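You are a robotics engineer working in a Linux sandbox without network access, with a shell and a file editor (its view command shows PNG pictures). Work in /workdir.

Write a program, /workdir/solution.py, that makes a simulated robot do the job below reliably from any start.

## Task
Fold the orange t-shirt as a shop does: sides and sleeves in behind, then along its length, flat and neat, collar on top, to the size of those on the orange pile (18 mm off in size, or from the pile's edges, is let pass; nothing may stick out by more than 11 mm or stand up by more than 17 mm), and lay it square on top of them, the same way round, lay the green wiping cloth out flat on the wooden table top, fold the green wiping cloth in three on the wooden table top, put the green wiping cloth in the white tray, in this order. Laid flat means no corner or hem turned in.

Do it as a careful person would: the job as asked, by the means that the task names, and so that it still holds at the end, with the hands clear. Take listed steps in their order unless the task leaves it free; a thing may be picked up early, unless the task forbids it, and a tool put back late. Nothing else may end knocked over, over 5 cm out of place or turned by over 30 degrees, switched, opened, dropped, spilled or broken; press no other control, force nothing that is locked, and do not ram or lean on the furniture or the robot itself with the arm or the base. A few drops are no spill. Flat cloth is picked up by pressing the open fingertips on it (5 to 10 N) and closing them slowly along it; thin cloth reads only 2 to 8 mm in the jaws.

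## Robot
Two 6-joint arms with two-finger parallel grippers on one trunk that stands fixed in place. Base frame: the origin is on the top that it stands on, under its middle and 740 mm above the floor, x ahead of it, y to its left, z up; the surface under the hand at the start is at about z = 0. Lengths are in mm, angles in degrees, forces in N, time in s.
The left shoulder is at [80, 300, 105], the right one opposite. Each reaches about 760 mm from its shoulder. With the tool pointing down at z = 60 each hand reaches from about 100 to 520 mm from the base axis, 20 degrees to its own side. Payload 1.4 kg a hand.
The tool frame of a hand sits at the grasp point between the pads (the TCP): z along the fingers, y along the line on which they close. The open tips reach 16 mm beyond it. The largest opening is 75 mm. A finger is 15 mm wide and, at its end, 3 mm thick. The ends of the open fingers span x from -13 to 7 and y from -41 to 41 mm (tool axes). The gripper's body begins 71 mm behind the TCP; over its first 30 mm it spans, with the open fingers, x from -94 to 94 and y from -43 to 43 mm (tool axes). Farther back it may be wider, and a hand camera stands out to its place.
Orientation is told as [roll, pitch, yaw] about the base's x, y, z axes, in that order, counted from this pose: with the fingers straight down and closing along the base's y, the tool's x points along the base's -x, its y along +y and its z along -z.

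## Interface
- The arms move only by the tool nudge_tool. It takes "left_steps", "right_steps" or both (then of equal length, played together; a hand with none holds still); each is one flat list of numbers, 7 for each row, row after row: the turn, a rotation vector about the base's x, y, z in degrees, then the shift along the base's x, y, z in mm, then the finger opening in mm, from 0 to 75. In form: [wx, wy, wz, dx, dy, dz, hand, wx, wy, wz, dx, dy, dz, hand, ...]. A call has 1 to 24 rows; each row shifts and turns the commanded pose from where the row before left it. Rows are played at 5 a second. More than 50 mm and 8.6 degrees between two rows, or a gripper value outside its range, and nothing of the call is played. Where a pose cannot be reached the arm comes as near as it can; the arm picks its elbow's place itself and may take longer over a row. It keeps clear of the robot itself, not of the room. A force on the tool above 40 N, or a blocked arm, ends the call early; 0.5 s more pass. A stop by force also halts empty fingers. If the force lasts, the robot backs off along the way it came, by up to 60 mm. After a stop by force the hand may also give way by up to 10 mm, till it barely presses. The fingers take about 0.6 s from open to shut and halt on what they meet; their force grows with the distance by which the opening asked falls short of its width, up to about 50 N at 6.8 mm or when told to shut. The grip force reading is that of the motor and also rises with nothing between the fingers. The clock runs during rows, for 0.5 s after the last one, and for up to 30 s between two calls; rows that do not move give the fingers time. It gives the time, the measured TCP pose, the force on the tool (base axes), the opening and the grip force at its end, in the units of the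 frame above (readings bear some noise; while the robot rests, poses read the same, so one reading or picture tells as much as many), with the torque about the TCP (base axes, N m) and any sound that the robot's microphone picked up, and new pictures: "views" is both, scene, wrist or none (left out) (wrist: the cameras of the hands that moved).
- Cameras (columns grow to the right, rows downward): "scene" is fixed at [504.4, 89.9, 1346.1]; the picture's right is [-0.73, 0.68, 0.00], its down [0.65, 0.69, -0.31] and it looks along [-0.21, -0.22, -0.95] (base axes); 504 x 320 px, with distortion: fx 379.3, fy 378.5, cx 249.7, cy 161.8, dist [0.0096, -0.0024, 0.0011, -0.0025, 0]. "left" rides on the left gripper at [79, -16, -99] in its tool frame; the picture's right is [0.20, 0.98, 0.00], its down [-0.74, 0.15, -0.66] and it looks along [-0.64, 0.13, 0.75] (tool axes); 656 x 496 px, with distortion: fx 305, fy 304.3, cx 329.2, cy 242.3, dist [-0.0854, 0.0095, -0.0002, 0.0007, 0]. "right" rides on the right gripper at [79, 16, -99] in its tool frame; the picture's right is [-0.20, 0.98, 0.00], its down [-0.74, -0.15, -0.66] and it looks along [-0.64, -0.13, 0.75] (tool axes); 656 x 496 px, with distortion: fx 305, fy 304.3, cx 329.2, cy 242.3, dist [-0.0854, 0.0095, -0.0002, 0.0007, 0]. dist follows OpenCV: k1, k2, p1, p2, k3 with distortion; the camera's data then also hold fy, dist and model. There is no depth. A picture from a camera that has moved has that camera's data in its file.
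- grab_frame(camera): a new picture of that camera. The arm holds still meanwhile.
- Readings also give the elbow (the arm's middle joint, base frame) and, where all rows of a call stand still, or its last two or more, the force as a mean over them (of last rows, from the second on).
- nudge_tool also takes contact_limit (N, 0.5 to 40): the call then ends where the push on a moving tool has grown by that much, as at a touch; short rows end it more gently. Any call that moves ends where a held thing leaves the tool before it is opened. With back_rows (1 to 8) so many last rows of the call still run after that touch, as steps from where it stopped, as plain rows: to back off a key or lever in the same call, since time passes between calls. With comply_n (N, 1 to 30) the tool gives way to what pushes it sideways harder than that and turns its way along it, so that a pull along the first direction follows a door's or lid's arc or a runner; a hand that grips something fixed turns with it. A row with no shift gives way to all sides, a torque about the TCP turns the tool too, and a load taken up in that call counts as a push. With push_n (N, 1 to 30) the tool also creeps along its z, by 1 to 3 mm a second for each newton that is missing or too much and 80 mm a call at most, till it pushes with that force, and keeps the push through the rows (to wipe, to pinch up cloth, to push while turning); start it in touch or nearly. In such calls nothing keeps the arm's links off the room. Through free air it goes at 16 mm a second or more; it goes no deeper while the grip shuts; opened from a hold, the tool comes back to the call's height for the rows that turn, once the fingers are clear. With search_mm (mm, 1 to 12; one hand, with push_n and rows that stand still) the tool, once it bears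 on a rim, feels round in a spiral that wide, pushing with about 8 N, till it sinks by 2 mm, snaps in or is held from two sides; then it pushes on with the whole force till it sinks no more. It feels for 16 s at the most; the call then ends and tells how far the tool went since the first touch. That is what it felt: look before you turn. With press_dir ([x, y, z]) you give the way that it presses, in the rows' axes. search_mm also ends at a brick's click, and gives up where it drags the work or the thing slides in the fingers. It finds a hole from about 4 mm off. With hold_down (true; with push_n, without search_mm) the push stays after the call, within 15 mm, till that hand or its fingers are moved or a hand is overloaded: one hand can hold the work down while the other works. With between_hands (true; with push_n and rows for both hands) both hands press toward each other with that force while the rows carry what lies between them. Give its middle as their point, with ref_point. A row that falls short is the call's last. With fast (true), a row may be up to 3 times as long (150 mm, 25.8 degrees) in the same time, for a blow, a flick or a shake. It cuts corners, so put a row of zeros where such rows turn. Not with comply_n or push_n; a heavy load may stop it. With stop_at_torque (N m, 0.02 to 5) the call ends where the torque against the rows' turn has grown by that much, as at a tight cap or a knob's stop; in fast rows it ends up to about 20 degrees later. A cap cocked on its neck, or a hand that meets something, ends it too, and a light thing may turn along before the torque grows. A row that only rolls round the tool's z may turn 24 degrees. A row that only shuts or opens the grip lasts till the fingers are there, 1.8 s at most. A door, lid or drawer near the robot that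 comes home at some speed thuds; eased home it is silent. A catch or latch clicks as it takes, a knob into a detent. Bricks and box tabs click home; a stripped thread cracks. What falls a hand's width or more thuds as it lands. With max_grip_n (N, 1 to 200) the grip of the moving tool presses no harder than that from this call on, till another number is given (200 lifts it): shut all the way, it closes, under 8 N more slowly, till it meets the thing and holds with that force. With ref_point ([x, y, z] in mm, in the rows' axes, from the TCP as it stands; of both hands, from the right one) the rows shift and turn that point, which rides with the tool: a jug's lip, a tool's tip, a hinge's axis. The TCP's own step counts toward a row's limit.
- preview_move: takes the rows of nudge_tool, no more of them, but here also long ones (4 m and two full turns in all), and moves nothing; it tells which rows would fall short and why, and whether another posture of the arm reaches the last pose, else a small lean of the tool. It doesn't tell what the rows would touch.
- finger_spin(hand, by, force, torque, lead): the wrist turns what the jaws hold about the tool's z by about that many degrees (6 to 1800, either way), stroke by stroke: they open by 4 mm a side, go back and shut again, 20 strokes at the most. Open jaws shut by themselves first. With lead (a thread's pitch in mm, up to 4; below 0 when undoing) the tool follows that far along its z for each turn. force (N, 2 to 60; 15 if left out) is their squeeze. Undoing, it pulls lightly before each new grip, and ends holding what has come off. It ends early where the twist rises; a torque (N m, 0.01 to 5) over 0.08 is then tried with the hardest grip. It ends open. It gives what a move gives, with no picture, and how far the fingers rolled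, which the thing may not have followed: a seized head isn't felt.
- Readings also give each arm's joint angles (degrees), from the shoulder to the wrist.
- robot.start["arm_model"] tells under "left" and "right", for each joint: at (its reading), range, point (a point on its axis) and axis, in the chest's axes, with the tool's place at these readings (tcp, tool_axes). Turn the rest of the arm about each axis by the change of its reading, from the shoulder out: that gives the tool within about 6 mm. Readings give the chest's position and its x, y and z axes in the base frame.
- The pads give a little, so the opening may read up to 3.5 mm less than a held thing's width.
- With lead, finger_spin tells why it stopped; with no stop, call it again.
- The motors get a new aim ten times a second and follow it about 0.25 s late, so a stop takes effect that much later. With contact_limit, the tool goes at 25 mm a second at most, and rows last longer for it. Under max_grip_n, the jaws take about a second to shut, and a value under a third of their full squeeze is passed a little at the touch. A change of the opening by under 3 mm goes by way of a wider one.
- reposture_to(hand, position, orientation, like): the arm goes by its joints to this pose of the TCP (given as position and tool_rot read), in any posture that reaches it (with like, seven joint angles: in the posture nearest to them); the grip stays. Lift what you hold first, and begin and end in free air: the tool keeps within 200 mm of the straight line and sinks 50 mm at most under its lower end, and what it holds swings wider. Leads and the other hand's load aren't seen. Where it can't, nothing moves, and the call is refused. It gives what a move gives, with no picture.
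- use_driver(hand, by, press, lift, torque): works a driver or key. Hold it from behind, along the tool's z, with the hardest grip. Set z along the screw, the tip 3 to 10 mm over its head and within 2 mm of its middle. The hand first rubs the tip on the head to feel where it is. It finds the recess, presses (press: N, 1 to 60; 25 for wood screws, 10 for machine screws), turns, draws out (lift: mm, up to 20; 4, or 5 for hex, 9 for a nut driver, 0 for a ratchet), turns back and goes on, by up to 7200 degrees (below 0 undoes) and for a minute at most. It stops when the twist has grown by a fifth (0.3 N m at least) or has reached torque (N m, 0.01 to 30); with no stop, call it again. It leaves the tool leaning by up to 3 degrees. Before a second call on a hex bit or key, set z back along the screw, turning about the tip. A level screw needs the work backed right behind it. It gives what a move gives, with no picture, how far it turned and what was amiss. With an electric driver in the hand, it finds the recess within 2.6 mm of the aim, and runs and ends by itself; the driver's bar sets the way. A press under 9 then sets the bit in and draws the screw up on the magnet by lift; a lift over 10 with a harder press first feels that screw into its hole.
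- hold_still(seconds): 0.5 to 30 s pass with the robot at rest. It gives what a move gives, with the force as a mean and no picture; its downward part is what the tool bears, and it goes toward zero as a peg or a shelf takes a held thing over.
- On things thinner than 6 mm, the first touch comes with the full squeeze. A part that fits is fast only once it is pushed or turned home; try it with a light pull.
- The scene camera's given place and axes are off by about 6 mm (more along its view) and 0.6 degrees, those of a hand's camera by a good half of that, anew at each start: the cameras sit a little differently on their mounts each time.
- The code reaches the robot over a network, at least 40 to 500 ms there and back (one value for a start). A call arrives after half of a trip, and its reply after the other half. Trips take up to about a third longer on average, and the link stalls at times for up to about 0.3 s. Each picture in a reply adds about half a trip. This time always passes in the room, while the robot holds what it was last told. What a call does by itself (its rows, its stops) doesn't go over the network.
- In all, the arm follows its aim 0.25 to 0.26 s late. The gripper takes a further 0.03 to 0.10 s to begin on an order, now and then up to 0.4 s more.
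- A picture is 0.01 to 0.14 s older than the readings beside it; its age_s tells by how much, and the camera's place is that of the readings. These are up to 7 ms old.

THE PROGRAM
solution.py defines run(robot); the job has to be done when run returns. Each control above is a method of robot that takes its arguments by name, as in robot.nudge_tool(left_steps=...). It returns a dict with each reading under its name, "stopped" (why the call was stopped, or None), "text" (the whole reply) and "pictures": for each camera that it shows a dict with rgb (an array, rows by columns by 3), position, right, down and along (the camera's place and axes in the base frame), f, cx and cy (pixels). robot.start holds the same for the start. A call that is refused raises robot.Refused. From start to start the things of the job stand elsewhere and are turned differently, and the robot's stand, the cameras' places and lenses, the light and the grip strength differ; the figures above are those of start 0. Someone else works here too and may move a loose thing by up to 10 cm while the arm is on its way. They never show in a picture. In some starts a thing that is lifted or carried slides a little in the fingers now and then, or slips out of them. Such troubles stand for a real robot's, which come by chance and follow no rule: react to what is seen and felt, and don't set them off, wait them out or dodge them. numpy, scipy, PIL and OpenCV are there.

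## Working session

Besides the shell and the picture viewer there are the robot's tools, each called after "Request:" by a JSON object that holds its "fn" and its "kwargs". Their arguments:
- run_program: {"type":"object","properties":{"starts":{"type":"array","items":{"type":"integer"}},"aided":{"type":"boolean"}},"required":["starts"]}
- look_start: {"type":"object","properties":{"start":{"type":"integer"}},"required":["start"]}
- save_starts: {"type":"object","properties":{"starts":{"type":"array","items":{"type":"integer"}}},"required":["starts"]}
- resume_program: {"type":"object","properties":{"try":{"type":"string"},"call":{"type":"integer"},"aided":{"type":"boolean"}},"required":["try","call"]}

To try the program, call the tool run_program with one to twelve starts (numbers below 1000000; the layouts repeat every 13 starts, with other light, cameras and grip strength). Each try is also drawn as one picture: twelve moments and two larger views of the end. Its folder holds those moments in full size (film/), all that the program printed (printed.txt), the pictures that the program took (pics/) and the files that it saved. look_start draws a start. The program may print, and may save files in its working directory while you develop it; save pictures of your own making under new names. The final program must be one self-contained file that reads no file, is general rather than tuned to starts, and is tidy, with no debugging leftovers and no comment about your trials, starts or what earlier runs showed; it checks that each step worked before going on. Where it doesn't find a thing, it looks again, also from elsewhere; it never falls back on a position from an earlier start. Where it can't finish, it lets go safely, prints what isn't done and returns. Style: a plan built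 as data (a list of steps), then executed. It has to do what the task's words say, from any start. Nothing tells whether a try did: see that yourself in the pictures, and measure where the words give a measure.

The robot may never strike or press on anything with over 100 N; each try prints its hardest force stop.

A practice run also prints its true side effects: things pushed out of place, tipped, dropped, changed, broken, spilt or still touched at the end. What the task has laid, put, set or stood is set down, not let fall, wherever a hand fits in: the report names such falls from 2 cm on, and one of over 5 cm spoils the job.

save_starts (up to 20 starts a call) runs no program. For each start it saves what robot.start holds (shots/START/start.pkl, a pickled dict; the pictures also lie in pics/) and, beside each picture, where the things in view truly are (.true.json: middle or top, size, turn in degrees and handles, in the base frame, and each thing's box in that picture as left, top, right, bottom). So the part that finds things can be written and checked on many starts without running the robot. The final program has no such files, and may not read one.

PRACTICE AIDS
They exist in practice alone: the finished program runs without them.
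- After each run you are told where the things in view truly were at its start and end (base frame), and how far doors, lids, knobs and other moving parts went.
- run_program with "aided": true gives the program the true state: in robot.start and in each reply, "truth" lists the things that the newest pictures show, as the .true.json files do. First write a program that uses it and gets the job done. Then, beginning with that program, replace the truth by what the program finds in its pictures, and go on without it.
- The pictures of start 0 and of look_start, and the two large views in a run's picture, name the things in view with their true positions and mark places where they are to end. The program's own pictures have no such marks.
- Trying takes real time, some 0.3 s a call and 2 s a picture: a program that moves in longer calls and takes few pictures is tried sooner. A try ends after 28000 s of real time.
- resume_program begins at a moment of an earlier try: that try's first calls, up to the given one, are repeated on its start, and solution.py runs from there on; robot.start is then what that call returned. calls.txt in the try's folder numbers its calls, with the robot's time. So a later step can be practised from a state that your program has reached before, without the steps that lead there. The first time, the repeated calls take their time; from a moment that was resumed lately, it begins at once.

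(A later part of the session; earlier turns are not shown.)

```bash
cd /workdir; cat src/d_see.py
```

```text
# ------------------------------------------------------------------ seeing

TABLE = Grid((-80, 820), (-820, 480), 2.0)
CLOTH_Z = 3.0
DOUBT = (2.5, 1.0, 1.0, 2.5)
FINGER = [(x, y, z) for z, xs, ys in ((16, (4, -10), (0, 3)), (-55, (16, -42), (0, 26)), (-72, (16, -42), (0, 26)))
          for x in xs for y in ys]
GRIPPER_BODY = [(x, y, z) for x in (-40, 15) for y in (-52, 52) for z in (-72, -100)]


class Picture(Camera):
    """A camera's picture with its colours sorted: a score above zero means cloth of that colour."""

    def __init__(self, picture):
        super().__init__(picture)
        smooth = cv2.GaussianBlur(self.rgb.astype(np.float32), (0, 0), 0.6)
        logs = np.log(smooth + 6)
        self.bright = smooth.max(axis=2)
        self.red, self.yellow = logs[..., 0] - logs[..., 1], logs[..., 1] - logs[..., 2]
        warm = self.red[(self.bright > 70) & (self.yellow > 0.2) & (self.red > 0.05)]
        split = 0.38
        for _ in range(4):
            low, high = warm[warm < split], warm[warm >= split]
            if min(len(low), len(high)) > 500:
                split = float(np.clip((np.median(low) + np.median(high)) / 2, 0.32, 0.44))
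        lit = np.percentile(self.bright[self.yellow > 0.2], 70) if len(warm) else 150
        split = split + 0.28 * np.maximum(1 - self.bright / lit, 0)
        self.wood = (self.red > -0.2) & (self.red < split) & (self.yellow > 0.1) & (self.bright > 35)
        tone = np.median((self.red + self.yellow)[self.wood & (self.yellow > 0.22)]) if self.wood.any() else 0.5
        white = np.minimum(np.minimum(0.6 * tone - self.red - self.yellow, self.red + 0.2), self.bright / 80 - 1)
        orange = np.minimum(self.red - split, self.yellow - 0.25)
        enclosed = cv2.morphologyEx(cv2.morphologyEx((orange > 0).astype(np.uint8), cv2.MORPH_OPEN, disc(1)), cv2.MORPH_CLOSE, disc(12))
        printed = ndimage.binary_fill_holes(enclosed) & (cv2.dilate((white > -0.2 * tone).astype(np.uint8), disc(3)) > 0)
        self.score = {"orange": np.where(printed, np.maximum(orange, 0.1), orange), "green": -0.2 - self.red, "white": white}
        self.hidden = np.zeros(self.wood.shape, np.uint8)

    def hide_gripper(self, pose):
        """Marks what the fingers and the gripper's body cover in a hand camera's picture."""
        parts = [[(x, sign * (pose.opening / 2 + y), z) for x, y, z in FINGER] for sign in (1, -1)] + [GRIPPER_BODY]
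        for part in parts:
            pixels = self.project(pose.tcp + np.array(part) @ pose.tool.T)
            cv2.fillConvexPoly(self.hidden, cv2.convexHull(pixels[pixels[:, 0] > -5000].astype(np.int32)), 1)
        self.hidden = cv2.dilate(self.hidden, disc(14))

    def hide_arm(self, skeleton):
        radii = 55 * self.focal[0] / np.linalg.norm(skeleton - self.position, axis=1)
        for pixel, radius in zip(self.project(skeleton), radii):
            cv2.circle(self.hidden, (int(pixel[0]), int(pixel[1])), int(radius), 1, -1)

    def mapped(self, mask, level):
        """A mask of the picture on the table map, without what the robot hides."""
        return TABLE.draw(self, (mask & (self.hidden == 0)).astype(np.uint8), level, cv2.INTER_NEAREST) > 0

    def patches(self, colour, level, least_area):
        """The areas of that colour on the table map, largest first."""
        mask = (TABLE.draw(self, self.score[colour], level) > 0).astype(np.uint8)
        labels, _ = ndimage.label(cv2.morphologyEx(mask, cv2.MORPH_OPEN, disc(1)))
        areas = np.bincount(labels.ravel())[1:] * TABLE.cell ** 2
        return [Patch(labels == k + 1, colour, level) for k in np.argsort(-areas) if areas[k] >= least_area]

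    def edge_pixels(self, colour):
        """Pixels where cloth of that colour borders on bare wood."""
        cloth = cv2.morphologyEx((self.score[colour] > 0).astype(np.uint8), cv2.MORPH_OPEN, disc(2))
        wood = cv2.morphologyEx((self.wood & (cloth == 0)).astype(np.uint8), cv2.MORPH_OPEN, disc(2))
        dark = cv2.dilate(((self.bright < 40) & (self.red < 0.45) & (cloth == 0)).astype(np.uint8), disc(5))
        rim = (cloth > cv2.erode(cloth, disc(1))) & (cv2.dilate(wood, disc(3)) > 0) & (dark == 0) & (self.hidden == 0)
        rows, cols = np.nonzero(rim)
        return np.column_stack([cols, rows]).astype(float)


def disc(radius):
    return cv2.getStructuringElement(cv2.MORPH_ELLIPSE, (2 * radius + 1, 2 * radius + 1))


class Patch:
    """A connected area on the table map."""

    pose = doubt = np.zeros(0)

    def __init__(self, mask, colour, level, grid=TABLE):
        self.mask, self.colour, self.level, self.grid = ndimage.binary_fill_holes(mask), colour, level, grid
        rows, cols = np.nonzero(self.mask)
        self.points = grid.to_base(np.column_stack([cols, rows]))
        self.area = len(rows) * grid.cell ** 2
        self.centre = self.points.mean(axis=0)
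        inside = self.mask.astype(np.uint8)
        contour = max(cv2.findContours(inside, cv2.RETR_EXTERNAL, cv2.CHAIN_APPROX_NONE)[0], key=len)
        self.outline = grid.to_base(contour[:, 0])
        inner, outer = (cv2.distanceTransform(m, cv2.DIST_L2, cv2.DIST_MASK_PRECISE) for m in (inside, 1 - inside))
        self.field = cv2.GaussianBlur(np.where(self.mask, 0.5 - inner, outer - 0.5).astype(float), (0, 0), 1.0) * grid.cell

    def distance(self, xy, eye=None, pose=None):
        """How far points lie outside the patch; below zero inside."""
        cells = self.grid.to_cells(np.reshape(xy, (-1, 2)))
        return ndimage.map_coordinates(self.field, [cells[:, 1], cells[:, 0]], order=1, mode="nearest")


class Frame:
    """A place and a heading on the table: u runs along the heading, v to its left."""

    def __init__(self, origin, heading):
        self.origin, self.heading = np.array(origin, float), wrap(heading)
        self.axes = np.array([along(heading), along(heading + 90)])

    def local(self, xy):
        return (np.asarray(xy) - self.origin) @ self.axes.T

    def place(self, u, v):
        return self.origin + np.array([u, v]) @ self.axes


def fit_line(points):
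    """Offset and slope of v over u through the points, heeding outliers little."""
    u, v = np.asarray(points, float).T
    weights = np.ones(len(u))
    for _ in range(6):
        slope, offset = np.polyfit(u, v, 1, w=weights)
        weights = 1 / np.sqrt(1 + ((v - offset - slope * u) / 3) ** 2)
    return offset, slope


def box_frame(patch, heading):
    """The middle and axis of a roughly oblong patch, within 45 degrees of `heading`, its length and its width."""
    centre, _, angle = cv2.minAreaRect(patch.outline.astype(np.float32))
    frame = Frame(centre, heading + wrap(angle - heading, 90))
    for _ in range(2):
        local = frame.local(patch.outline)
        low, high = local[:, 0].min(), local[:, 0].max()
        inset = min(35, (high - low) / 4)
        sides = local[(local[:, 0] > low + inset) & (local[:, 0] < high - inset)]
        left, right = fit_line(sides[sides[:, 1] > 0]), fit_line(sides[sides[:, 1] < 0])
        frame = Frame(frame.place((low + high) / 2, (left[0] + right[0]) / 2),
                      frame.heading + math.degrees((left[1] + right[1]) / 2))
    return frame, np.ptp(frame.local(patch.outline)[:, 0]), left[0] - right[0]


class Block:
    """An upright prism on the table whose outline is known and whose pose (x, y, heading) is sought."""

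    doubt = np.array([25.0, 25.0, 8.0])

    def __init__(self, colour, half_outline, foot, level):
        half = np.array(half_outline, float)
        self.colour, self.foot, self.level = colour, foot, level
        self.shape, self.pose = np.vstack([half, half[::-1] * [1, -1]]), None
        self.length, self.width = np.ptp(self.shape, axis=0)

    @property
    def frame(self):
        return Frame(self.pose[:2], self.pose[2])

    def distance(self, xy, eye, pose):
        """How far points on the top's level lie outside the prism as it looks from the eye."""
        frame = Frame(pose[:2], pose[2])
        eye_xy = frame.local(eye[:2])
        foot = eye_xy + (self.shape - eye_xy) * (eye[2] - self.level) / (eye[2] - self.foot)
        sides = spatial.ConvexHull(np.vstack([self.shape, foot])).equations
        return (frame.local(xy) @ sides[:, :2].T + sides[:, 2]).max(axis=1)

    def search(self, inside, outside, headings):
        """Takes the pose that best agrees with two masks of the table map; gives the share of it that was seen."""
        evidence = (inside.astype(np.float32) - outside)[::2, ::2]
        reach = int(np.linalg.norm(self.shape, axis=1).max() / (2 * TABLE.cell)) + 10
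        best = -math.inf
        for heading in headings:
            cells = reach - (self.shape @ Frame((0, 0), heading).axes)[:, ::-1] / (2 * TABLE.cell)
            body = cv2.fillPoly(np.zeros((2 * reach + 1,) * 2, np.uint8), [np.round(cells).astype(np.int32)], 1)
            ring = cv2.dilate(body, disc(4)) - body
            votes = cv2.filter2D(evidence, -1, body - 0.5 * ring.astype(np.float32), borderType=cv2.BORDER_CONSTANT)
            row, col = np.unravel_index(np.argmax(votes), votes.shape)
            if votes[row, col] / body.sum() > best:
                best, self.pose = votes[row, col] / body.sum(), np.array([*TABLE.to_base([2 * col, 2 * row]), heading])
        return best


class Sighting:
    """The edges of one colour in a picture, as rays from a camera whose pose is only roughly known.

    A hand camera's error is a shift, which takes the hand's readings to the map, and a turn in the tool's axes about its tip.
    """

    def __init__(self, picture, colour, hand=None, shift=(0, 0), spread=0.0, sag=0.0, skew=(0, 0, 0)):
        pixels = picture.edge_pixels(colour)
        self.rays = picture.rays(pixels) if len(pixels) else np.zeros((0, 3))
        self.position, self.spread, self.fit = picture.position, spread, 0.0
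        self.pivot, self.axes = (picture.position, np.eye(3)) if hand is None else (hand.tip, hand.tool)
        self.error = np.array([*shift, -sag, *skew], float)
        self.doubt = np.full(6, 1e-3) if hand is None else np.array([spread, spread, *DOUBT])

    @property
    def shift(self):
        return self.error[:2]

    def cast(self, level, error=None, chosen=slice(None)):
        """Where the rays meet a level, and the eye that they come from."""
        error = self.error if error is None else error
        spin = Rotation.from_rotvec(self.axes @ error[3:], degrees=True).as_matrix()
        eye, rays = self.pivot + error[:3] + spin @ (self.position - self.pivot), self.rays[chosen] @ spin.T
        return (eye + rays * ((level - eye[2]) / np.minimum(rays[:, 2:], -0.05)))[:, :2], eye


def align(thing, sightings):
    """Fits sightings to a patch or a block; a block's pose is fitted with them. Sets each one's share that fits."""
    parts = []
    for sighting in sightings:
        points, eye = sighting.cast(thing.level)
        if len(points) >= 30:
            by_hand = sighting.spread > 0
            far = np.linalg.norm(points - sighting.pivot[:2], axis=1) * by_hand
            gate = 25 + 1.5 * sighting.spread + 0.1 * far
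            chosen = np.nonzero((far < 260) & (np.abs(thing.distance(points, eye, thing.pose)) < gate))[0]
            if len(chosen) >= 30:
                chosen = chosen[::max(1, len(chosen) // 300)]
                parts.append((sighting, chosen, 1.5 + far[chosen] / 100 + 1.5 * (not by_hand)))
    if not parts:
        return

    def gaps(values, k):
        sighting, chosen, noise = parts[k]
        return thing.distance(*sighting.cast(thing.level, values[6 * k:6 * k + 6], chosen), values[6 * len(parts):]) / noise

    def misfit(values, reach):
        every = [gaps(values, k) for k in range(len(parts))]
        softened = [math.sqrt(40 / len(e)) * np.sign(e) * reach * np.sqrt(np.log1p((e / reach) ** 2)) for e in every]
        return np.concatenate(softened + [(values - prior) / doubt])

    values = prior = np.concatenate([part[0].error for part in parts] + [thing.pose])
    doubt = np.concatenate([part[0].doubt for part in parts] + [thing.doubt])
    for reach in (8.0, 3.0, 1.5):
        values = optimize.least_squares(misfit, values, x_scale=doubt, max_nfev=20, args=(reach,)).x
    for k, (sighting, _, _) in enumerate(parts):
        sighting.error, sighting.fit = values[6 * k:6 * k + 6], float(np.mean(np.abs(gaps(values, k)) < 2))
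    thing.pose = values[6 * len(parts):]


def shirt_frame(patch):
    """The mirror axis of a spread shirt, from the top of its shoulders toward its hem, and its misfit."""
    outline = patch.outline[::3]

    def misfit(v):
        frame = Frame(patch.centre + v[1] * along(v[0] + 90), v[0])
        return patch.distance(frame.origin + (frame.local(outline) * [1, -1]) @ frame.axes)

    start = min(np.arange(0, 180, 3.0), key=lambda heading: np.abs(misfit([heading, 0])).mean())
    fit = optimize.least_squares(misfit, [start, 0.0], loss="soft_l1", f_scale=3).x
    frame = Frame(patch.centre + fit[1] * along(fit[0] + 90), fit[0])
    local = frame.local(patch.outline)
    if local[np.argmax(np.abs(local[:, 1])), 0] > 0:
        frame = Frame(frame.origin, frame.heading + 180)
    top = frame.local(patch.outline)[:, 0].min()
    return Frame(frame.place(top, 0), frame.heading), float(np.abs(misfit(fit)).mean())


def cuff_of(patch, frame, sign):
    """The outer tip and the lower corner of the sleeve on the side `sign` of the frame."""
    local = frame.local(patch.outline) * [1, sign]
    length = local[:, 0].max()
    body = np.median(local[(local[:, 0] > 0.6 * length) & (local[:, 0] < 0.9 * length) & (local[:, 1] > 0), 1])
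    sleeve = local[local[:, 1] > body + 20]
    tip, corner = sleeve[np.argmax(sleeve[:, 1])], sleeve[np.argmax(sleeve @ [1, 0.4])]
    return frame.place(*(tip * [1, sign])), frame.place(*(corner * [1, sign]))
```

```bash
cd /workdir; cat src/e_hand.py
```

```text
# ---------------------------------------------------------------- handling

HOVER = 42.0
HELD = 0.6
SPLAY = 18
HANDED = {"left": 1, "right": -1}


class Setback(Exception):
    """A step did not work out; it may be tried again."""


def check(condition, otherwise):
    if not condition:
        raise Setback(otherwise)


def ease(t):
    return (1 - math.cos(math.pi * t)) / 2


def on_edge(xy, normal):
    """Finds the edge that faces `normal` near a point."""
    frame = Frame(xy, normal)

    def locate(points):
        local = frame.local(points)
        near = local[(np.abs(local[:, 1]) < 14) & (np.abs(local[:, 0]) < 30), 0]
        return frame.place(np.median(near), 0) if len(near) >= 5 else None
    return locate


def by_corner(xy, normal, toward, back):
    """Finds the point of that edge that lies `back` short of the corner in the direction `toward`."""
    def locate(points):
        edge = on_edge(xy - 12 * along(toward), normal)(points)
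        if edge is None:
            return None
        end = on_edge(edge - 24 * along(normal) + (back + 12) * along(toward), toward)(points)
        return edge + (12 if end is None else (end - edge) @ along(toward) - back) * along(toward)
    return locate


def at_tip(xy, normal, inset):
    """Finds the point `inset` inside the outermost one toward `normal` near a point."""
    def locate(points):
        near = points[np.linalg.norm(points - xy, axis=1) < 42]
        reach = near @ along(normal)
        return near[reach > reach.max() - 2].mean(axis=0) - inset * along(normal) if len(near) >= 12 else None
    return locate


class Grip:
    """A pinch: the inner finger rests `bite` inside an edge point, and the outer one comes to it from `outside` that point.

    The hand rolls by up to `scoop` so that the outer finger stays on the table while the inner one is `thickness` above it.
    """

    def __init__(self, edge, normal, bite, heading, locate=None, outside=8.0, thickness=4.0, scoop=15.0, lean=0):
        self.edge, self.normal, self.bite, self.heading = np.array(edge), normal, bite, heading
        self.locate, self.outside = locate or on_edge(edge, normal), outside
        self.thickness, self.scoop, self.lean = thickness, scoop, lean
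        self.pose = self.shift = None

    @property
    def span(self):
        return min((self.bite + self.outside) / abs(along(self.heading + 90) @ along(self.normal)), 74)

    @property
    def jaws(self):
        """Where the jaws meet, on the map."""
        return self.edge - self.bite * along(self.normal)


def side_of(patch, frame, u, sign):
    """How far the patch reaches from the frame's axis at u, on the side `sign`."""
    local = frame.local(patch.outline)
    return (local[np.abs(local[:, 0] - u) < 8, 1] * sign).max(initial=0)


def side_grips(patch, frame, bite, back, **style):
    """A grip for each hand on the two side edges, `back` short of the near end."""
    u, grips = frame.local(patch.outline)[:, 0].min() + back, {}
    for side, sign in HANDED.items():
        normal = frame.heading + 90 * sign
        edge = frame.place(u, sign * side_of(patch, frame, u + 16, sign))
        grips[side] = Grip(edge, normal, bite, frame.heading, by_corner(edge, normal, frame.heading + 180, back), **style)
    return grips


def end_grips(patch, frame, length, way, apart, bite, **style):
    """A grip for each hand on the far edge (way +1) or the near edge (way -1), with the cameras outward."""
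    normal, grips = frame.heading + 90 - 90 * way, {}
    for side, sign in HANDED.items():
        edge = on_edge(frame.place(way * length / 2, sign * apart / 2), normal)(patch.outline)
        check(edge is not None, "the cloth has no straight edge to take it by")
        grips[side] = Grip(edge, normal, bite, frame.heading - 90 * sign, lean=SPLAY, **style)
    return grips


def sight(rig, side, colour):
    tip = rig.read(side).tip
    return Sighting(rig.look(side), colour, tip, *rig.offsets.at(side, tip), 0.6 * rig.contact(side, tip))


def learn(rig, side, sighting):
    log("reg", side, sighting.pivot, "pred", rig.offsets.at(side, sighting.pivot)[0], sighting.error, round(sighting.fit, 2))  #dev
    if sighting.fit > 0.6:
        rig.offsets.add(side, sighting.pivot[:2] + sighting.shift, sighting.shift)


def carry(rig, paths, **options):
    """Moves hands that hold cloth."""
    stop = rig.move(paths, **options)
    show(rig, "carry", paths)  #dev
    check(stop is None, stop)


def settle(rig, goals, speed=80.0):
    """Corrects the hands once for what their readings lag behind the goals."""
    lag = {side: np.clip(rig.read(side).tip - goal.tip, -15, 15) * [1, 1, 0] for side, goal in goals.items()}
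    if max(np.linalg.norm(v) for v in lag.values()) > 3:
        carry(rig, {side: [rig.aim[side].shifted(-lag[side])] for side in goals}, speed=speed)


def pinching_tool(rig, side, grip, rolls=range(0, 46, 5)):
    """The steepest axes with which a hand reaches a grip, its outer finger no higher than its inner one, and their margin."""
    arm, xy = rig.arms[side], rig.offsets.to_arm(side, grip.jaws)
    inward = -np.sign(along(grip.heading + 90) @ along(grip.normal))
    best, most = None, -math.inf
    for lean, roll in sorted(((lean, roll) for lean in range(grip.lean, 46, 3) for roll in rolls), key=lambda tilt: math.hypot(*tilt)):
        tool, shut = (tool_axes(grip.heading, lean, inward * angle) for angle in (roll, max(roll, grip.scoop)))
        room = min(min(margin, 119 - abs(q[5])) for q, margin in (arm.solve(at_height(xy, HOVER + 8), tool), arm.solve(at_height(xy, 5), shut)))
        if room > most:
            room = min(room, rig.headroom(side, Pose(at_height(xy, 0), shut)) - 3)
        if room > most:
            best, most = tool, room
        if most > 5:
            break
    return best, most


def pinch(rig, patch, grips, force=5.0, sure=True):
    """Takes hold of a cloth with one hand or both; a hand that shuts on nothing tries again with a larger bite."""
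    for _ in range(3):
        close_on(rig, patch, grips, force, sure)
        grips = {side: grip for side, grip in grips.items() if rig.read(side).opening < HELD}
        if not grips:
            return
        log("MISS", list(grips))  #dev
        let_go(rig, {side: grip.normal for side, grip in grips.items()}, 22, 8)
        for grip in grips.values():
            grip.bite += 5
    raise Setback("the fingers shut on nothing")


def close_on(rig, patch, grips, force, sure):
    """Looks at each grip's place from close by, presses and shuts the fingers there, and leaves that pose in the grip."""
    for side, grip in grips.items():
        grip.shift = rig.offsets.at(side, grip.jaws)[0]
    tools = {side: pinching_tool(rig, side, grip)[0] for side, grip in grips.items()}

    def pose(side, share=0.0, height=0.0):
        grip, tool = grips[side], tools[side]
        opening, sign = grip.span * (1 - share), np.sign(tool[:2, 1] @ along(grip.normal))
        roll = min(math.degrees(math.asin(min(grip.thickness / max(opening, 1), 1))), grip.scoop)
        tool = turn(np.cross(UP, sign * tool[:, 1]), max(roll + math.degrees(math.asin(sign * tool[2, 1])), 0)) @ tool
        outer = sign * tool[:, 1]
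        xy = grip.jaws - grip.shift + opening * outer[:2]
        return Pose(at_height(xy, rig.contact(side, xy) + height) - outer * opening / 2, tool, opening)

    stop = rig.travel({side: pose(side, 0, HOVER) for side in grips})
    show(rig, "above", grips)  #dev
    check(stop is None, stop)
    for side, grip in grips.items():
        sighting = sight(rig, side, patch.colour)
        align(patch, [sighting])
        if sure:
            learn(rig, side, sighting)
        edge = grip.locate(sighting.cast(patch.level)[0])
        log("edge", side, grip.edge, edge, "head", round(grip.heading), "tool", tools[side][:, 2].round(2).tolist(), "normal", round(grip.normal))  #dev
        check(edge is not None or sighting.fit > 0.6 or not sure, "the cloth is not where it was seen")
        grip.edge, grip.shift = grip.edge if edge is None else edge, sighting.shift
    rig.move({side: [pose(side, 0, 26), pose(side, 0, 14)] for side in grips})
    lag = {side: np.clip(rig.read(side).tip - rig.aim[side].tip, -12, 12) * [1, 1, 0] for side in grips}
    rig.move({side: [pose(side).shifted(-lag[side]), rig.pressing(side, pose(side).shifted(-lag[side]), 0.8 * force)] for side in grips})
    show(rig, "press", grips); [wrist(rig, s, "press") for s in grips if SEE]  #dev
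    shares = np.linspace(0, 1, math.ceil(min(grip.span for grip in grips.values()) / 6) + 1)[1:]
    rig.move({side: [rig.pressing(side, pose(side, share).shifted(-lag[side]), force) for share in shares] for side in grips}, speed=400)
    show(rig, "shut", grips); [wrist(rig, s, "shut") for s in grips if SEE]  #dev
    for side, grip in grips.items():
        grip.pose = pose(side, 1)
    rig.move({side: [grip.pose.shifted(8 * UP)] for side, grip in grips.items()})
    show(rig, "held", grips)  #dev


def let_go(rig, ways, opening=22.0, slide=30.0):
    """Opens each hand, its lower finger staying put, and draws it away: first level toward the heading given, then up."""
    def path(side):
        start, way = rig.aim[side], at_height(along(ways[side]), 0)
        rise = abs(start.tool[2, 1]) * opening / 2
        return [start.shifted(way + rise * UP, opening), start.shifted(slide * way + (rise + 2) * UP, opening),
                start.shifted((slide + 6) * way + 55 * UP, opening)]

    if rig.move({side: path(side) for side in ways}, grip_speed=60, speed=120):
        rig.move({side: path(side) for side in ways}, grip_speed=60, speed=120)
    show(rig, "free", ways)  #dev


def put_down(rig):
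    """Lowers whatever the hands hold to the table and lets go."""
    holding = [side for side in SIDES if rig.aim[side].opening < 5 and rig.read(side).opening > HELD]
    if holding:
        rig.move({side: [rig.tilted(side, rig.aim[side].tip[:2], 20, rig.aim[side].tool)] for side in holding})
        let_go(rig, {side: 90 * HANDED[side] for side in holding})
    low = [side for side in SIDES if rig.aim[side].tip[2] < 60]
    if low:
        rig.move({side: [rig.aim[side].shifted((65 - rig.aim[side].tip[2]) * UP, 22)] for side in low})


def slide(rig, routes, spin=0.0):
    """Presses shut fingertips on a cloth and draws it over the table, each hand along its route of map points."""
    paths = {}
    for side, route in routes.items():
        route = [rig.offsets.to_arm(side, xy) for xy in route]
        route = route[:1] + [b + 11 * unit(b - a) for a, b in zip(route, route[1:])]
        spots = route[:1] + [xy for a, b in zip(route, route[1:]) for xy in np.linspace(a, b, 6)[1:]]
        close = min(np.linalg.norm(xy - rig.arms[side].base[:2]) for xy in route) < 195
        heading = rig.arms[side].outward(np.mean(route, axis=0)) + 80 * close
        poses = [rig.pose(side, xy, rig.contact(side, xy), heading + spin * k / (len(spots) - 1), 0) for k, xy in enumerate(spots)]
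        paths[side] = [poses[0].shifted(50 * UP), poses[0]] + [rig.pressing(side, pose, 5.0) for pose in poses] + [poses[-1].shifted(50 * UP)]
    rig.travel({side: path[0] for side, path in paths.items()})
    rig.move({side: path[1:] for side, path in paths.items()}, speed=120)
    show(rig, "slid", routes)  #dev


def held_tool(side, heading, spin=0.0, tilt=0.0):
    """A hand on a side edge, turned about the upright by `spin` and leaning outward by `tilt`."""
    return turn(at_height(along(heading), 0), -HANDED[side] * tilt) @ tool_axes(heading + spin)


def end_tool(side, heading, roll):
    """A hand on an end edge: it leans away from the other hand, and its fingertips are rolled toward the heading."""
    return tool_axes(heading - 90 * HANDED[side], SPLAY, roll * HANDED[side])


class Berth:
    """Where a folded cloth is to be laid: on a block, at the height `top`, by hands on its far edge (way +1) or near edge."""

    def __init__(self, block, top, thickness, way, roll, offset=(0.0, 0.0)):
        self.block, self.top, self.thickness, self.way, self.roll = block, top, thickness, way, roll
        self.offset, self.shifts = offset, {}

    def pose(self, rig, side, u, v, z, opening=0):
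        xy = self.block.frame.place(u + self.offset[0], v + self.offset[1])
        xy = xy - self.shifts.get(side, rig.offsets.at(side, xy)[0])
        tool = end_tool(side, self.block.frame.heading, -self.way * self.roll)
        return rig.tilted(side, xy, self.top + z + rig.contact(side, xy), tool, opening)

    def survey(self, rig, u, v):
        """Each hand looks at the block from just above the place where it will let go."""
        goals = {side: self.pose(rig, side, u, sign * v, self.thickness + 45, 70) for side, sign in HANDED.items()}
        rig.travel({side: rig.tilted(side, goal.tip[:2] + [-20, -40], goal.tip[2] + 60, goal.tool, 70) for side, goal in goals.items()})
        stop = rig.travel(goals)
        show(rig, "survey")  #dev
        check(stop is None, stop)
        sightings = {side: sight(rig, side, self.block.colour) for side in SIDES}
        align(self.block, list(sightings.values()))
        log("block", self.block.pose, [t for t in rig.reply.get("truth", []) if t["name"].startswith(("folded", "white"))][:1])  #dev
        for side, sighting in sightings.items():
            learn(rig, side, sighting)
            self.shifts[side] = sighting.shift
        rig.travel({side: rig.tilted(side, xy, 150, end_tool(side, 10, 0), 70) for side, xy in (("left", (380, -70)), ("right", (400, -260)))})


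def hand_over(rig, grips, frame, length, berth, overhang, dip, drop):
    """Lifts a folded cloth by one end till it hangs, sets its free end on the berth and lays it down from there."""
    way, end = berth.way, np.sign(frame.local(grips["left"].jaws)[0])
    local = {side: frame.local(grip.jaws) * [end, 1] for side, grip in grips.items()}
    hang = length / 2 + np.mean([at[0] for at in local.values()])
    high = berth.top + hang + 30
    log("jaws", local, "hang", round(hang))  #dev

    def lifted(side, share, z):
        start = grips[side].pose
        tool = start.toward(Pose(start.tip, end_tool(side, frame.heading, -way * berth.roll), 0), share).tool
        return rig.tilted(side, start.tip[:2] - end * 0.6 * hang * share ** 2 * along(frame.heading), z, tool, 0)

    def laid(side, s, z):
        return berth.pose(rig, side, way * (local[side][0] - hang + s), local[side][1], z)

    def reached(s, z):
        return all(rig.arms[side].solve(pose.tip, pose.tool)[1] > 2.5 for side in grips for pose in [laid(side, s, z)])

    carry(rig, {side: [lifted(side, share, 15 + share * hang) for share in (0.25, 0.5, 0.75, 1)] + [lifted(side, 1, high)]
                for side in grips}, speed=170)
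    snap(rig, "hang"); [wrist(rig, s, "hang") for s in grips]  #dev
    rig.obstacles[berth.block] = berth.top + berth.thickness
    first = next((s for s in np.arange(-overhang, 60, 4.0) if reached(s, hang + 14)), 60)
    log("first", first)  #dev
    carry(rig, {side: [laid(side, hang / 2, hang + 32), laid(side, first, hang + (30 if first < 0 else 16))] for side in grips}, speed=200)
    path = [(first + 6, hang - dip - max(first, 0))]
    path += [tuple(p) for p in np.linspace(path[-1], (hang - 12, drop + 6), 6)[1:]] + [(hang, drop)]
    carry(rig, {side: [laid(side, s, z) for s, z in path] for side in grips}, speed=130)
    settle(rig, {side: laid(side, hang, drop) for side in grips})
    snap(rig, "laid", z=berth.top); [wrist(rig, s, "laid") for s in grips]  #dev
```

```bash
cd /workdir; cat src/f_shirt.py
```

```text
# --------------------------------------------------------------- the shirt

PILE_OUTLINE = ((122, 88), (100, 96), (50, 103), (-10, 107), (-75, 108), (-102, 98), (-120, 84))
STRIP_Z, PACKET_Z = 7.0, 10.0


class Job:
    """What is known so far about the things on the table."""

    def __init__(self):
        self.pile = Block("orange", PILE_OUTLINE, 6.0, 33.0)
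        self.pile_top = 41.0
        self.shirt_at = self.axis = self.green_at = None


def find_shirt(rig, job, level):
    rig.park()
    picture = rig.look("scene")
    report(rig, picture, "orange t-shirt", level)  #dev
    found = picture.patches("orange", level, 3000)
    large = [patch for patch in found if patch.area > 25000]
    check(large, "the shirt is not in sight")
    shirt = large[0] if job.shirt_at is None else min(large, key=lambda patch: np.linalg.norm(patch.centre - job.shirt_at))
    job.shirt_at = shirt.centre
    find_pile(job, picture, shirt)
    rig.obstacles[job.pile] = job.pile_top
    return shirt


def find_pile(job, picture, shirt):
    pile = job.pile
    others = [patch.mask for patch in picture.patches("orange", pile.level, 3000) if shirt.distance(patch.centre)[0] > 0]
    check(others, "the pile is not in sight")
    inside = np.any(others, axis=0)
    pile.search(inside, picture.mapped(picture.wood, pile.level) & ~inside, np.arange(-42, 43, 3))
    align(pile, [Sighting(picture, "orange")])


def fold_edge(rig, line, sign):
    """Offset and slope of a side fold's edge from its line, outward; None if the arm hides too much of it."""
    picture = rig.look("scene")
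    local = line.local(picture.on_level(picture.edge_pixels("orange"), STRIP_Z)) * [1, sign]
    local = local[(local[:, 0] > 60) & (local[:, 0] < 470) & (np.abs(local[:, 1] - 8) < 38)]
    if len(local) < 18 or np.ptp(local[:, 0]) < 160:
        return None
    offset, slope = fit_line(local)
    return offset + 2, slope


def fold_side(rig, job, sign, drop, half=100.0, roll=25.0, bite=28, thickness=3.0):
    """Takes a sleeve by its cuff and lays it over in a low arc, which draws the body's side along."""
    shirt = find_shirt(rig, job, CLOTH_Z)
    if job.axis is None or sign > 0:
        job.axis = shirt_frame(shirt)[0]
    axis, side, short = job.axis, "right", 18.0
    tip, corner = cuff_of(shirt, axis, sign)
    normal = heading_of(corner - tip) + 90 * sign
    grip = Grip((tip + corner) / 2, normal, bite, min(wrap(normal + 90), wrap(normal - 90), key=abs), outside=12, thickness=thickness, scoop=10)
    pinch(rig, shirt, {side: grip}, 6.0)

    line = Frame(axis.place(0, sign * half), axis.heading)
    u, v = line.local(grip.jaws)
    start, z = grip.pose.tip[:2], grip.pose.tip[2]
    end, inward = rig.offsets.to_arm(side, line.place(u, -v + sign * short)), -sign * line.axes[1]
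    heading = wrap(2 * line.heading - grip.heading)

    def pose(xy, height, share=1.0):
        tool = tool_axes(grip.heading + wrap(heading - grip.heading) * share, 0, sign * roll * min(1, 1.5 * share))
        return rig.tilted(side, xy, z + height, tool, 0)

    carry(rig, {side: [pose(start + (end - start) * ease(t), 10 + (drop - 3) * t + 0.38 * abs(v) * math.sin(math.pi * t), ease(t))
                       for t in np.linspace(0.1, 1, 10)]})
    for gain in (0.8, 1.0):
        edge = fold_edge(rig, line, sign)
        log("fold edge", edge)  #dev
        if edge is None:
            end = end + inward * short * (gain < 1)
            break
        offset, slope = edge
        end = end + inward * max(2 * gain * (offset + slope * u), -4) - line.axes[0] * 1.6 * slope * abs(v)
        carry(rig, {side: [pose(end, drop + 7 * (gain < 1))]}, speed=80)
    carry(rig, {side: [pose(end, drop)]}, speed=80)
    let_go(rig, {side: heading - 90 * sign}, 20, 55)
    rig.move({side: [rig.pose(side, end + [-70, 0], 60, 0, 70)]}, speed=300, grip_speed=400); wrist(rig, side, "after"); log("TOP", truth(rig) and truth(rig)["top_z"])  #dev


def swing_strip(rig, job):
    """Slides the hem end of the folded strip to the left, to where both hands reach both of its ends."""
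    for attempt in range(4):
        strip = find_shirt(rig, job, STRIP_Z)
        frame, length, width = box_frame(strip, job.axis.heading)
        job.axis = Frame(frame.place(-length / 2, 0), frame.heading)
        near = np.linalg.norm(job.axis.place(42, -width / 2 + 10) - rig.arms["right"].base[:2])
        far = np.linalg.norm(job.axis.place(length - 45, width / 2 - 10) - rig.arms["left"].base[:2])
        log("strip", job.axis.origin, round(job.axis.heading, 1), round(length), round(width), "near", round(near), "far", round(far), profile(strip, job.axis))  #dev
        if near > 192 - 3 * attempt and far < 685:
            return
        goal = strip_goal(rig, job, length, width)
        spot = (0.75 * length, width / 2 - 25)
        slide(rig, {"right": [job.axis.place(*spot), goal.place(*spot)]}, goal.heading - frame.heading)
        job.shirt_at = goal.place(length / 2, 0)
    raise Setback("the strip does not lie within reach of both hands")


def strip_goal(rig, job, length, width):
    """The strip turned about its collar end as far as the pile lets it, up to a good reach."""
    pivot, pile = job.axis.place(0.15 * length, 0), job.pile
    for heading in np.arange(0, 24.0):
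        goal = Frame(pivot - 0.15 * length * along(heading), heading)
        while np.linalg.norm(goal.place(42, -width / 2 + 10) - rig.arms["right"].base[:2]) < 208:
            goal = Frame(goal.place(3, 0), heading)
        edge = np.array([goal.place(u, width / 2) for u in np.linspace(0, length, 12)])
        gap = pile.distance(edge, at_height(pile.pose, 1000), pile.pose).min()
        if gap < 45 or np.linalg.norm(goal.place(length - 45, width / 2 - 10) - rig.arms["left"].base[:2]) < 645:
            break
    return goal


def hem_ahead(rig, side, frame, u, v):
    """How far beyond u a hand's camera sees the hem, by that hand's own readings; None if it does not see it."""
    sighting = sight(rig, side, "orange")
    local = (frame.local(sighting.cast(STRIP_Z)[0] - sighting.shift) - [u, v]) * [1, HANDED[side]]
    near = local[(np.abs(local[:, 0]) < 30) & (local[:, 1] > -70) & (local[:, 1] < 8), 0]
    return float(np.median(near)) if len(near) >= 25 else None


def fold_length(rig, job, height=100.0, spin=75.0, tilt=30.0, bite=22, beyond=14.0, thickness=5.0, back=30, away=45, release=(22, 30)):
    """Both hands take the shoulders and lay them on the hem."""
    strip = find_shirt(rig, job, STRIP_Z)
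    frame, length, _ = box_frame(strip, job.axis.heading)
    frame = Frame(frame.place(-length / 2, 0), frame.heading)
    grips = side_grips(strip, frame, bite, back, thickness=thickness)
    pinch(rig, strip, grips)
    local = {side: frame.local(grip.jaws) for side, grip in grips.items()}
    middle = (side_of(strip, frame, length - 40, 1) - side_of(strip, frame, length - 40, -1)) / 2
    half = (local["left"][1] - local["right"][1]) / 2
    log("jaws", local, middle, half)  #dev
    hems = {side: rig.offsets.to_arm(side, frame.place(length, middle + sign * half)) for side, sign in HANDED.items()}

    def pose(side, t):
        start, end = grips[side].pose.tip, hems[side] + (beyond - local[side][0]) * frame.axes[0]
        z = start[2] + 10 + 16 * t + (height - 20) * max(math.sin(math.pi * t), 0) ** 0.7
        lean = tilt * min(1, 4 * t) * (1 if side == "right" else min(1, 2.5 * (1 - t)))
        tool = held_tool(side, frame.heading, HANDED[side] * spin * min(1, 2 * t), lean)
        return rig.tilted(side, start[:2] + (end - start[:2]) * ease(t), z, tool, 0)

    carry(rig, {side: [pose(side, t) for t in np.linspace(0, 0.74, 11)[1:]] for side in SIDES}, speed=190)
    seen = {side: hem_ahead(rig, side, frame, *frame.local(hems[side])) for side in SIDES}
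    log("hem", seen)  #dev
    known = [gap for gap in seen.values() if gap is not None] or [0.0]
    for side, gap in seen.items():
        hems[side] += (np.mean(known) if gap is None else gap) * frame.axes[0]
    carry(rig, {side: [pose(side, t) for t in np.linspace(0.74, 1, 5)[1:]] for side in SIDES}, speed=150)
    settle(rig, {side: pose(side, 1) for side in SIDES})
    [wrist(rig, s, "land") for s in SIDES]; log("clear", [round(clearance(rig.read(s))) for s in SIDES])  #dev
    let_go(rig, {"left": frame.heading, "right": frame.heading - away}, *release)
    [wrist(rig, s, "landed") for s in SIDES]  #dev
    job.axis, job.shirt_at = frame, frame.place(0.75 * length, 0)


def turn_round(rig, job, bite=32, lift=10.0, final=384.0):
    """Tows the packet by its fold through a half circle, so that its collar end comes to face the robot."""
    packet, side = find_shirt(rig, job, PACKET_Z), "right"
    frame, length, width = box_frame(packet, job.axis.heading)
    log("packet", frame.origin, round(frame.heading, 1), round(length), round(width))  #dev
    edge = on_edge(frame.place(-length / 2, 0), frame.heading + 180)(packet.outline)
    check(edge is not None, "the packet has no straight fold")
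    grip = Grip(edge, frame.heading + 180, bite, frame.heading - 88)
    pinch(rig, packet, {side: grip})
    radius, goal = 170.0, np.array([378.0, min(-200.0, job.pile.pose[1] - 325)])
    axle = grip.pose.tip[:2] + radius * along(frame.heading)
    course = heading_of(goal - axle) % 360
    stations = [(axle, a) for a in np.linspace(frame.heading + 180, course, 3)]
    stations += [(axle + (goal - axle) * t, course) for t in np.linspace(0.2, 1, 5)]
    stations += [(goal, a) for a in np.linspace(course, final, 14)[1:]]
    carry(rig, {side: [rig.tilted(side, centre + radius * along(a), grip.pose.tip[2] + lift, tool_axes(a - 268), 0)
                       for centre, a in stations]}, speed=200)
    wrist(rig, side, "towed")  #dev
    let_go(rig, {side: final}, 30, 12)
    job.axis, job.shirt_at = Frame(goal, final), goal + 60 * along(final)


def stack(rig, job, bite=30, outside=10, thickness=9, scoop=40, roll=40, apart=150, drop=12, overhang=12, dip=12, release=(36, 35)):
    """Both hands lift the packet by all the layers of its collar end and lay it on the pile."""
    packet = find_shirt(rig, job, PACKET_Z)
    frame, length, width = box_frame(packet, job.axis.heading)
    log("packet", frame.origin, round(frame.heading, 1), round(length), round(width))  #dev
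    berth = Berth(job.pile, job.pile_top, 26, -1, roll)
    berth.survey(rig, -95, apart / 2)
    grips = end_grips(packet, frame, length, -1, apart, bite, outside=outside, thickness=thickness, scoop=scoop)
    pinch(rig, packet, grips, 6.0)
    hand_over(rig, grips, frame, length, berth, overhang, dip, drop)
    let_go(rig, dict.fromkeys(SIDES, job.pile.frame.heading + 180), *release)
    [wrist(rig, s, "freed") for s in SIDES]; rig.travel({s: rig.pose(s, job.pile.frame.place(-110, g * 110), 170, None, 70) for s, g in HANDED.items()}); [wrist(rig, s, "done") for s in SIDES]  #dev
```

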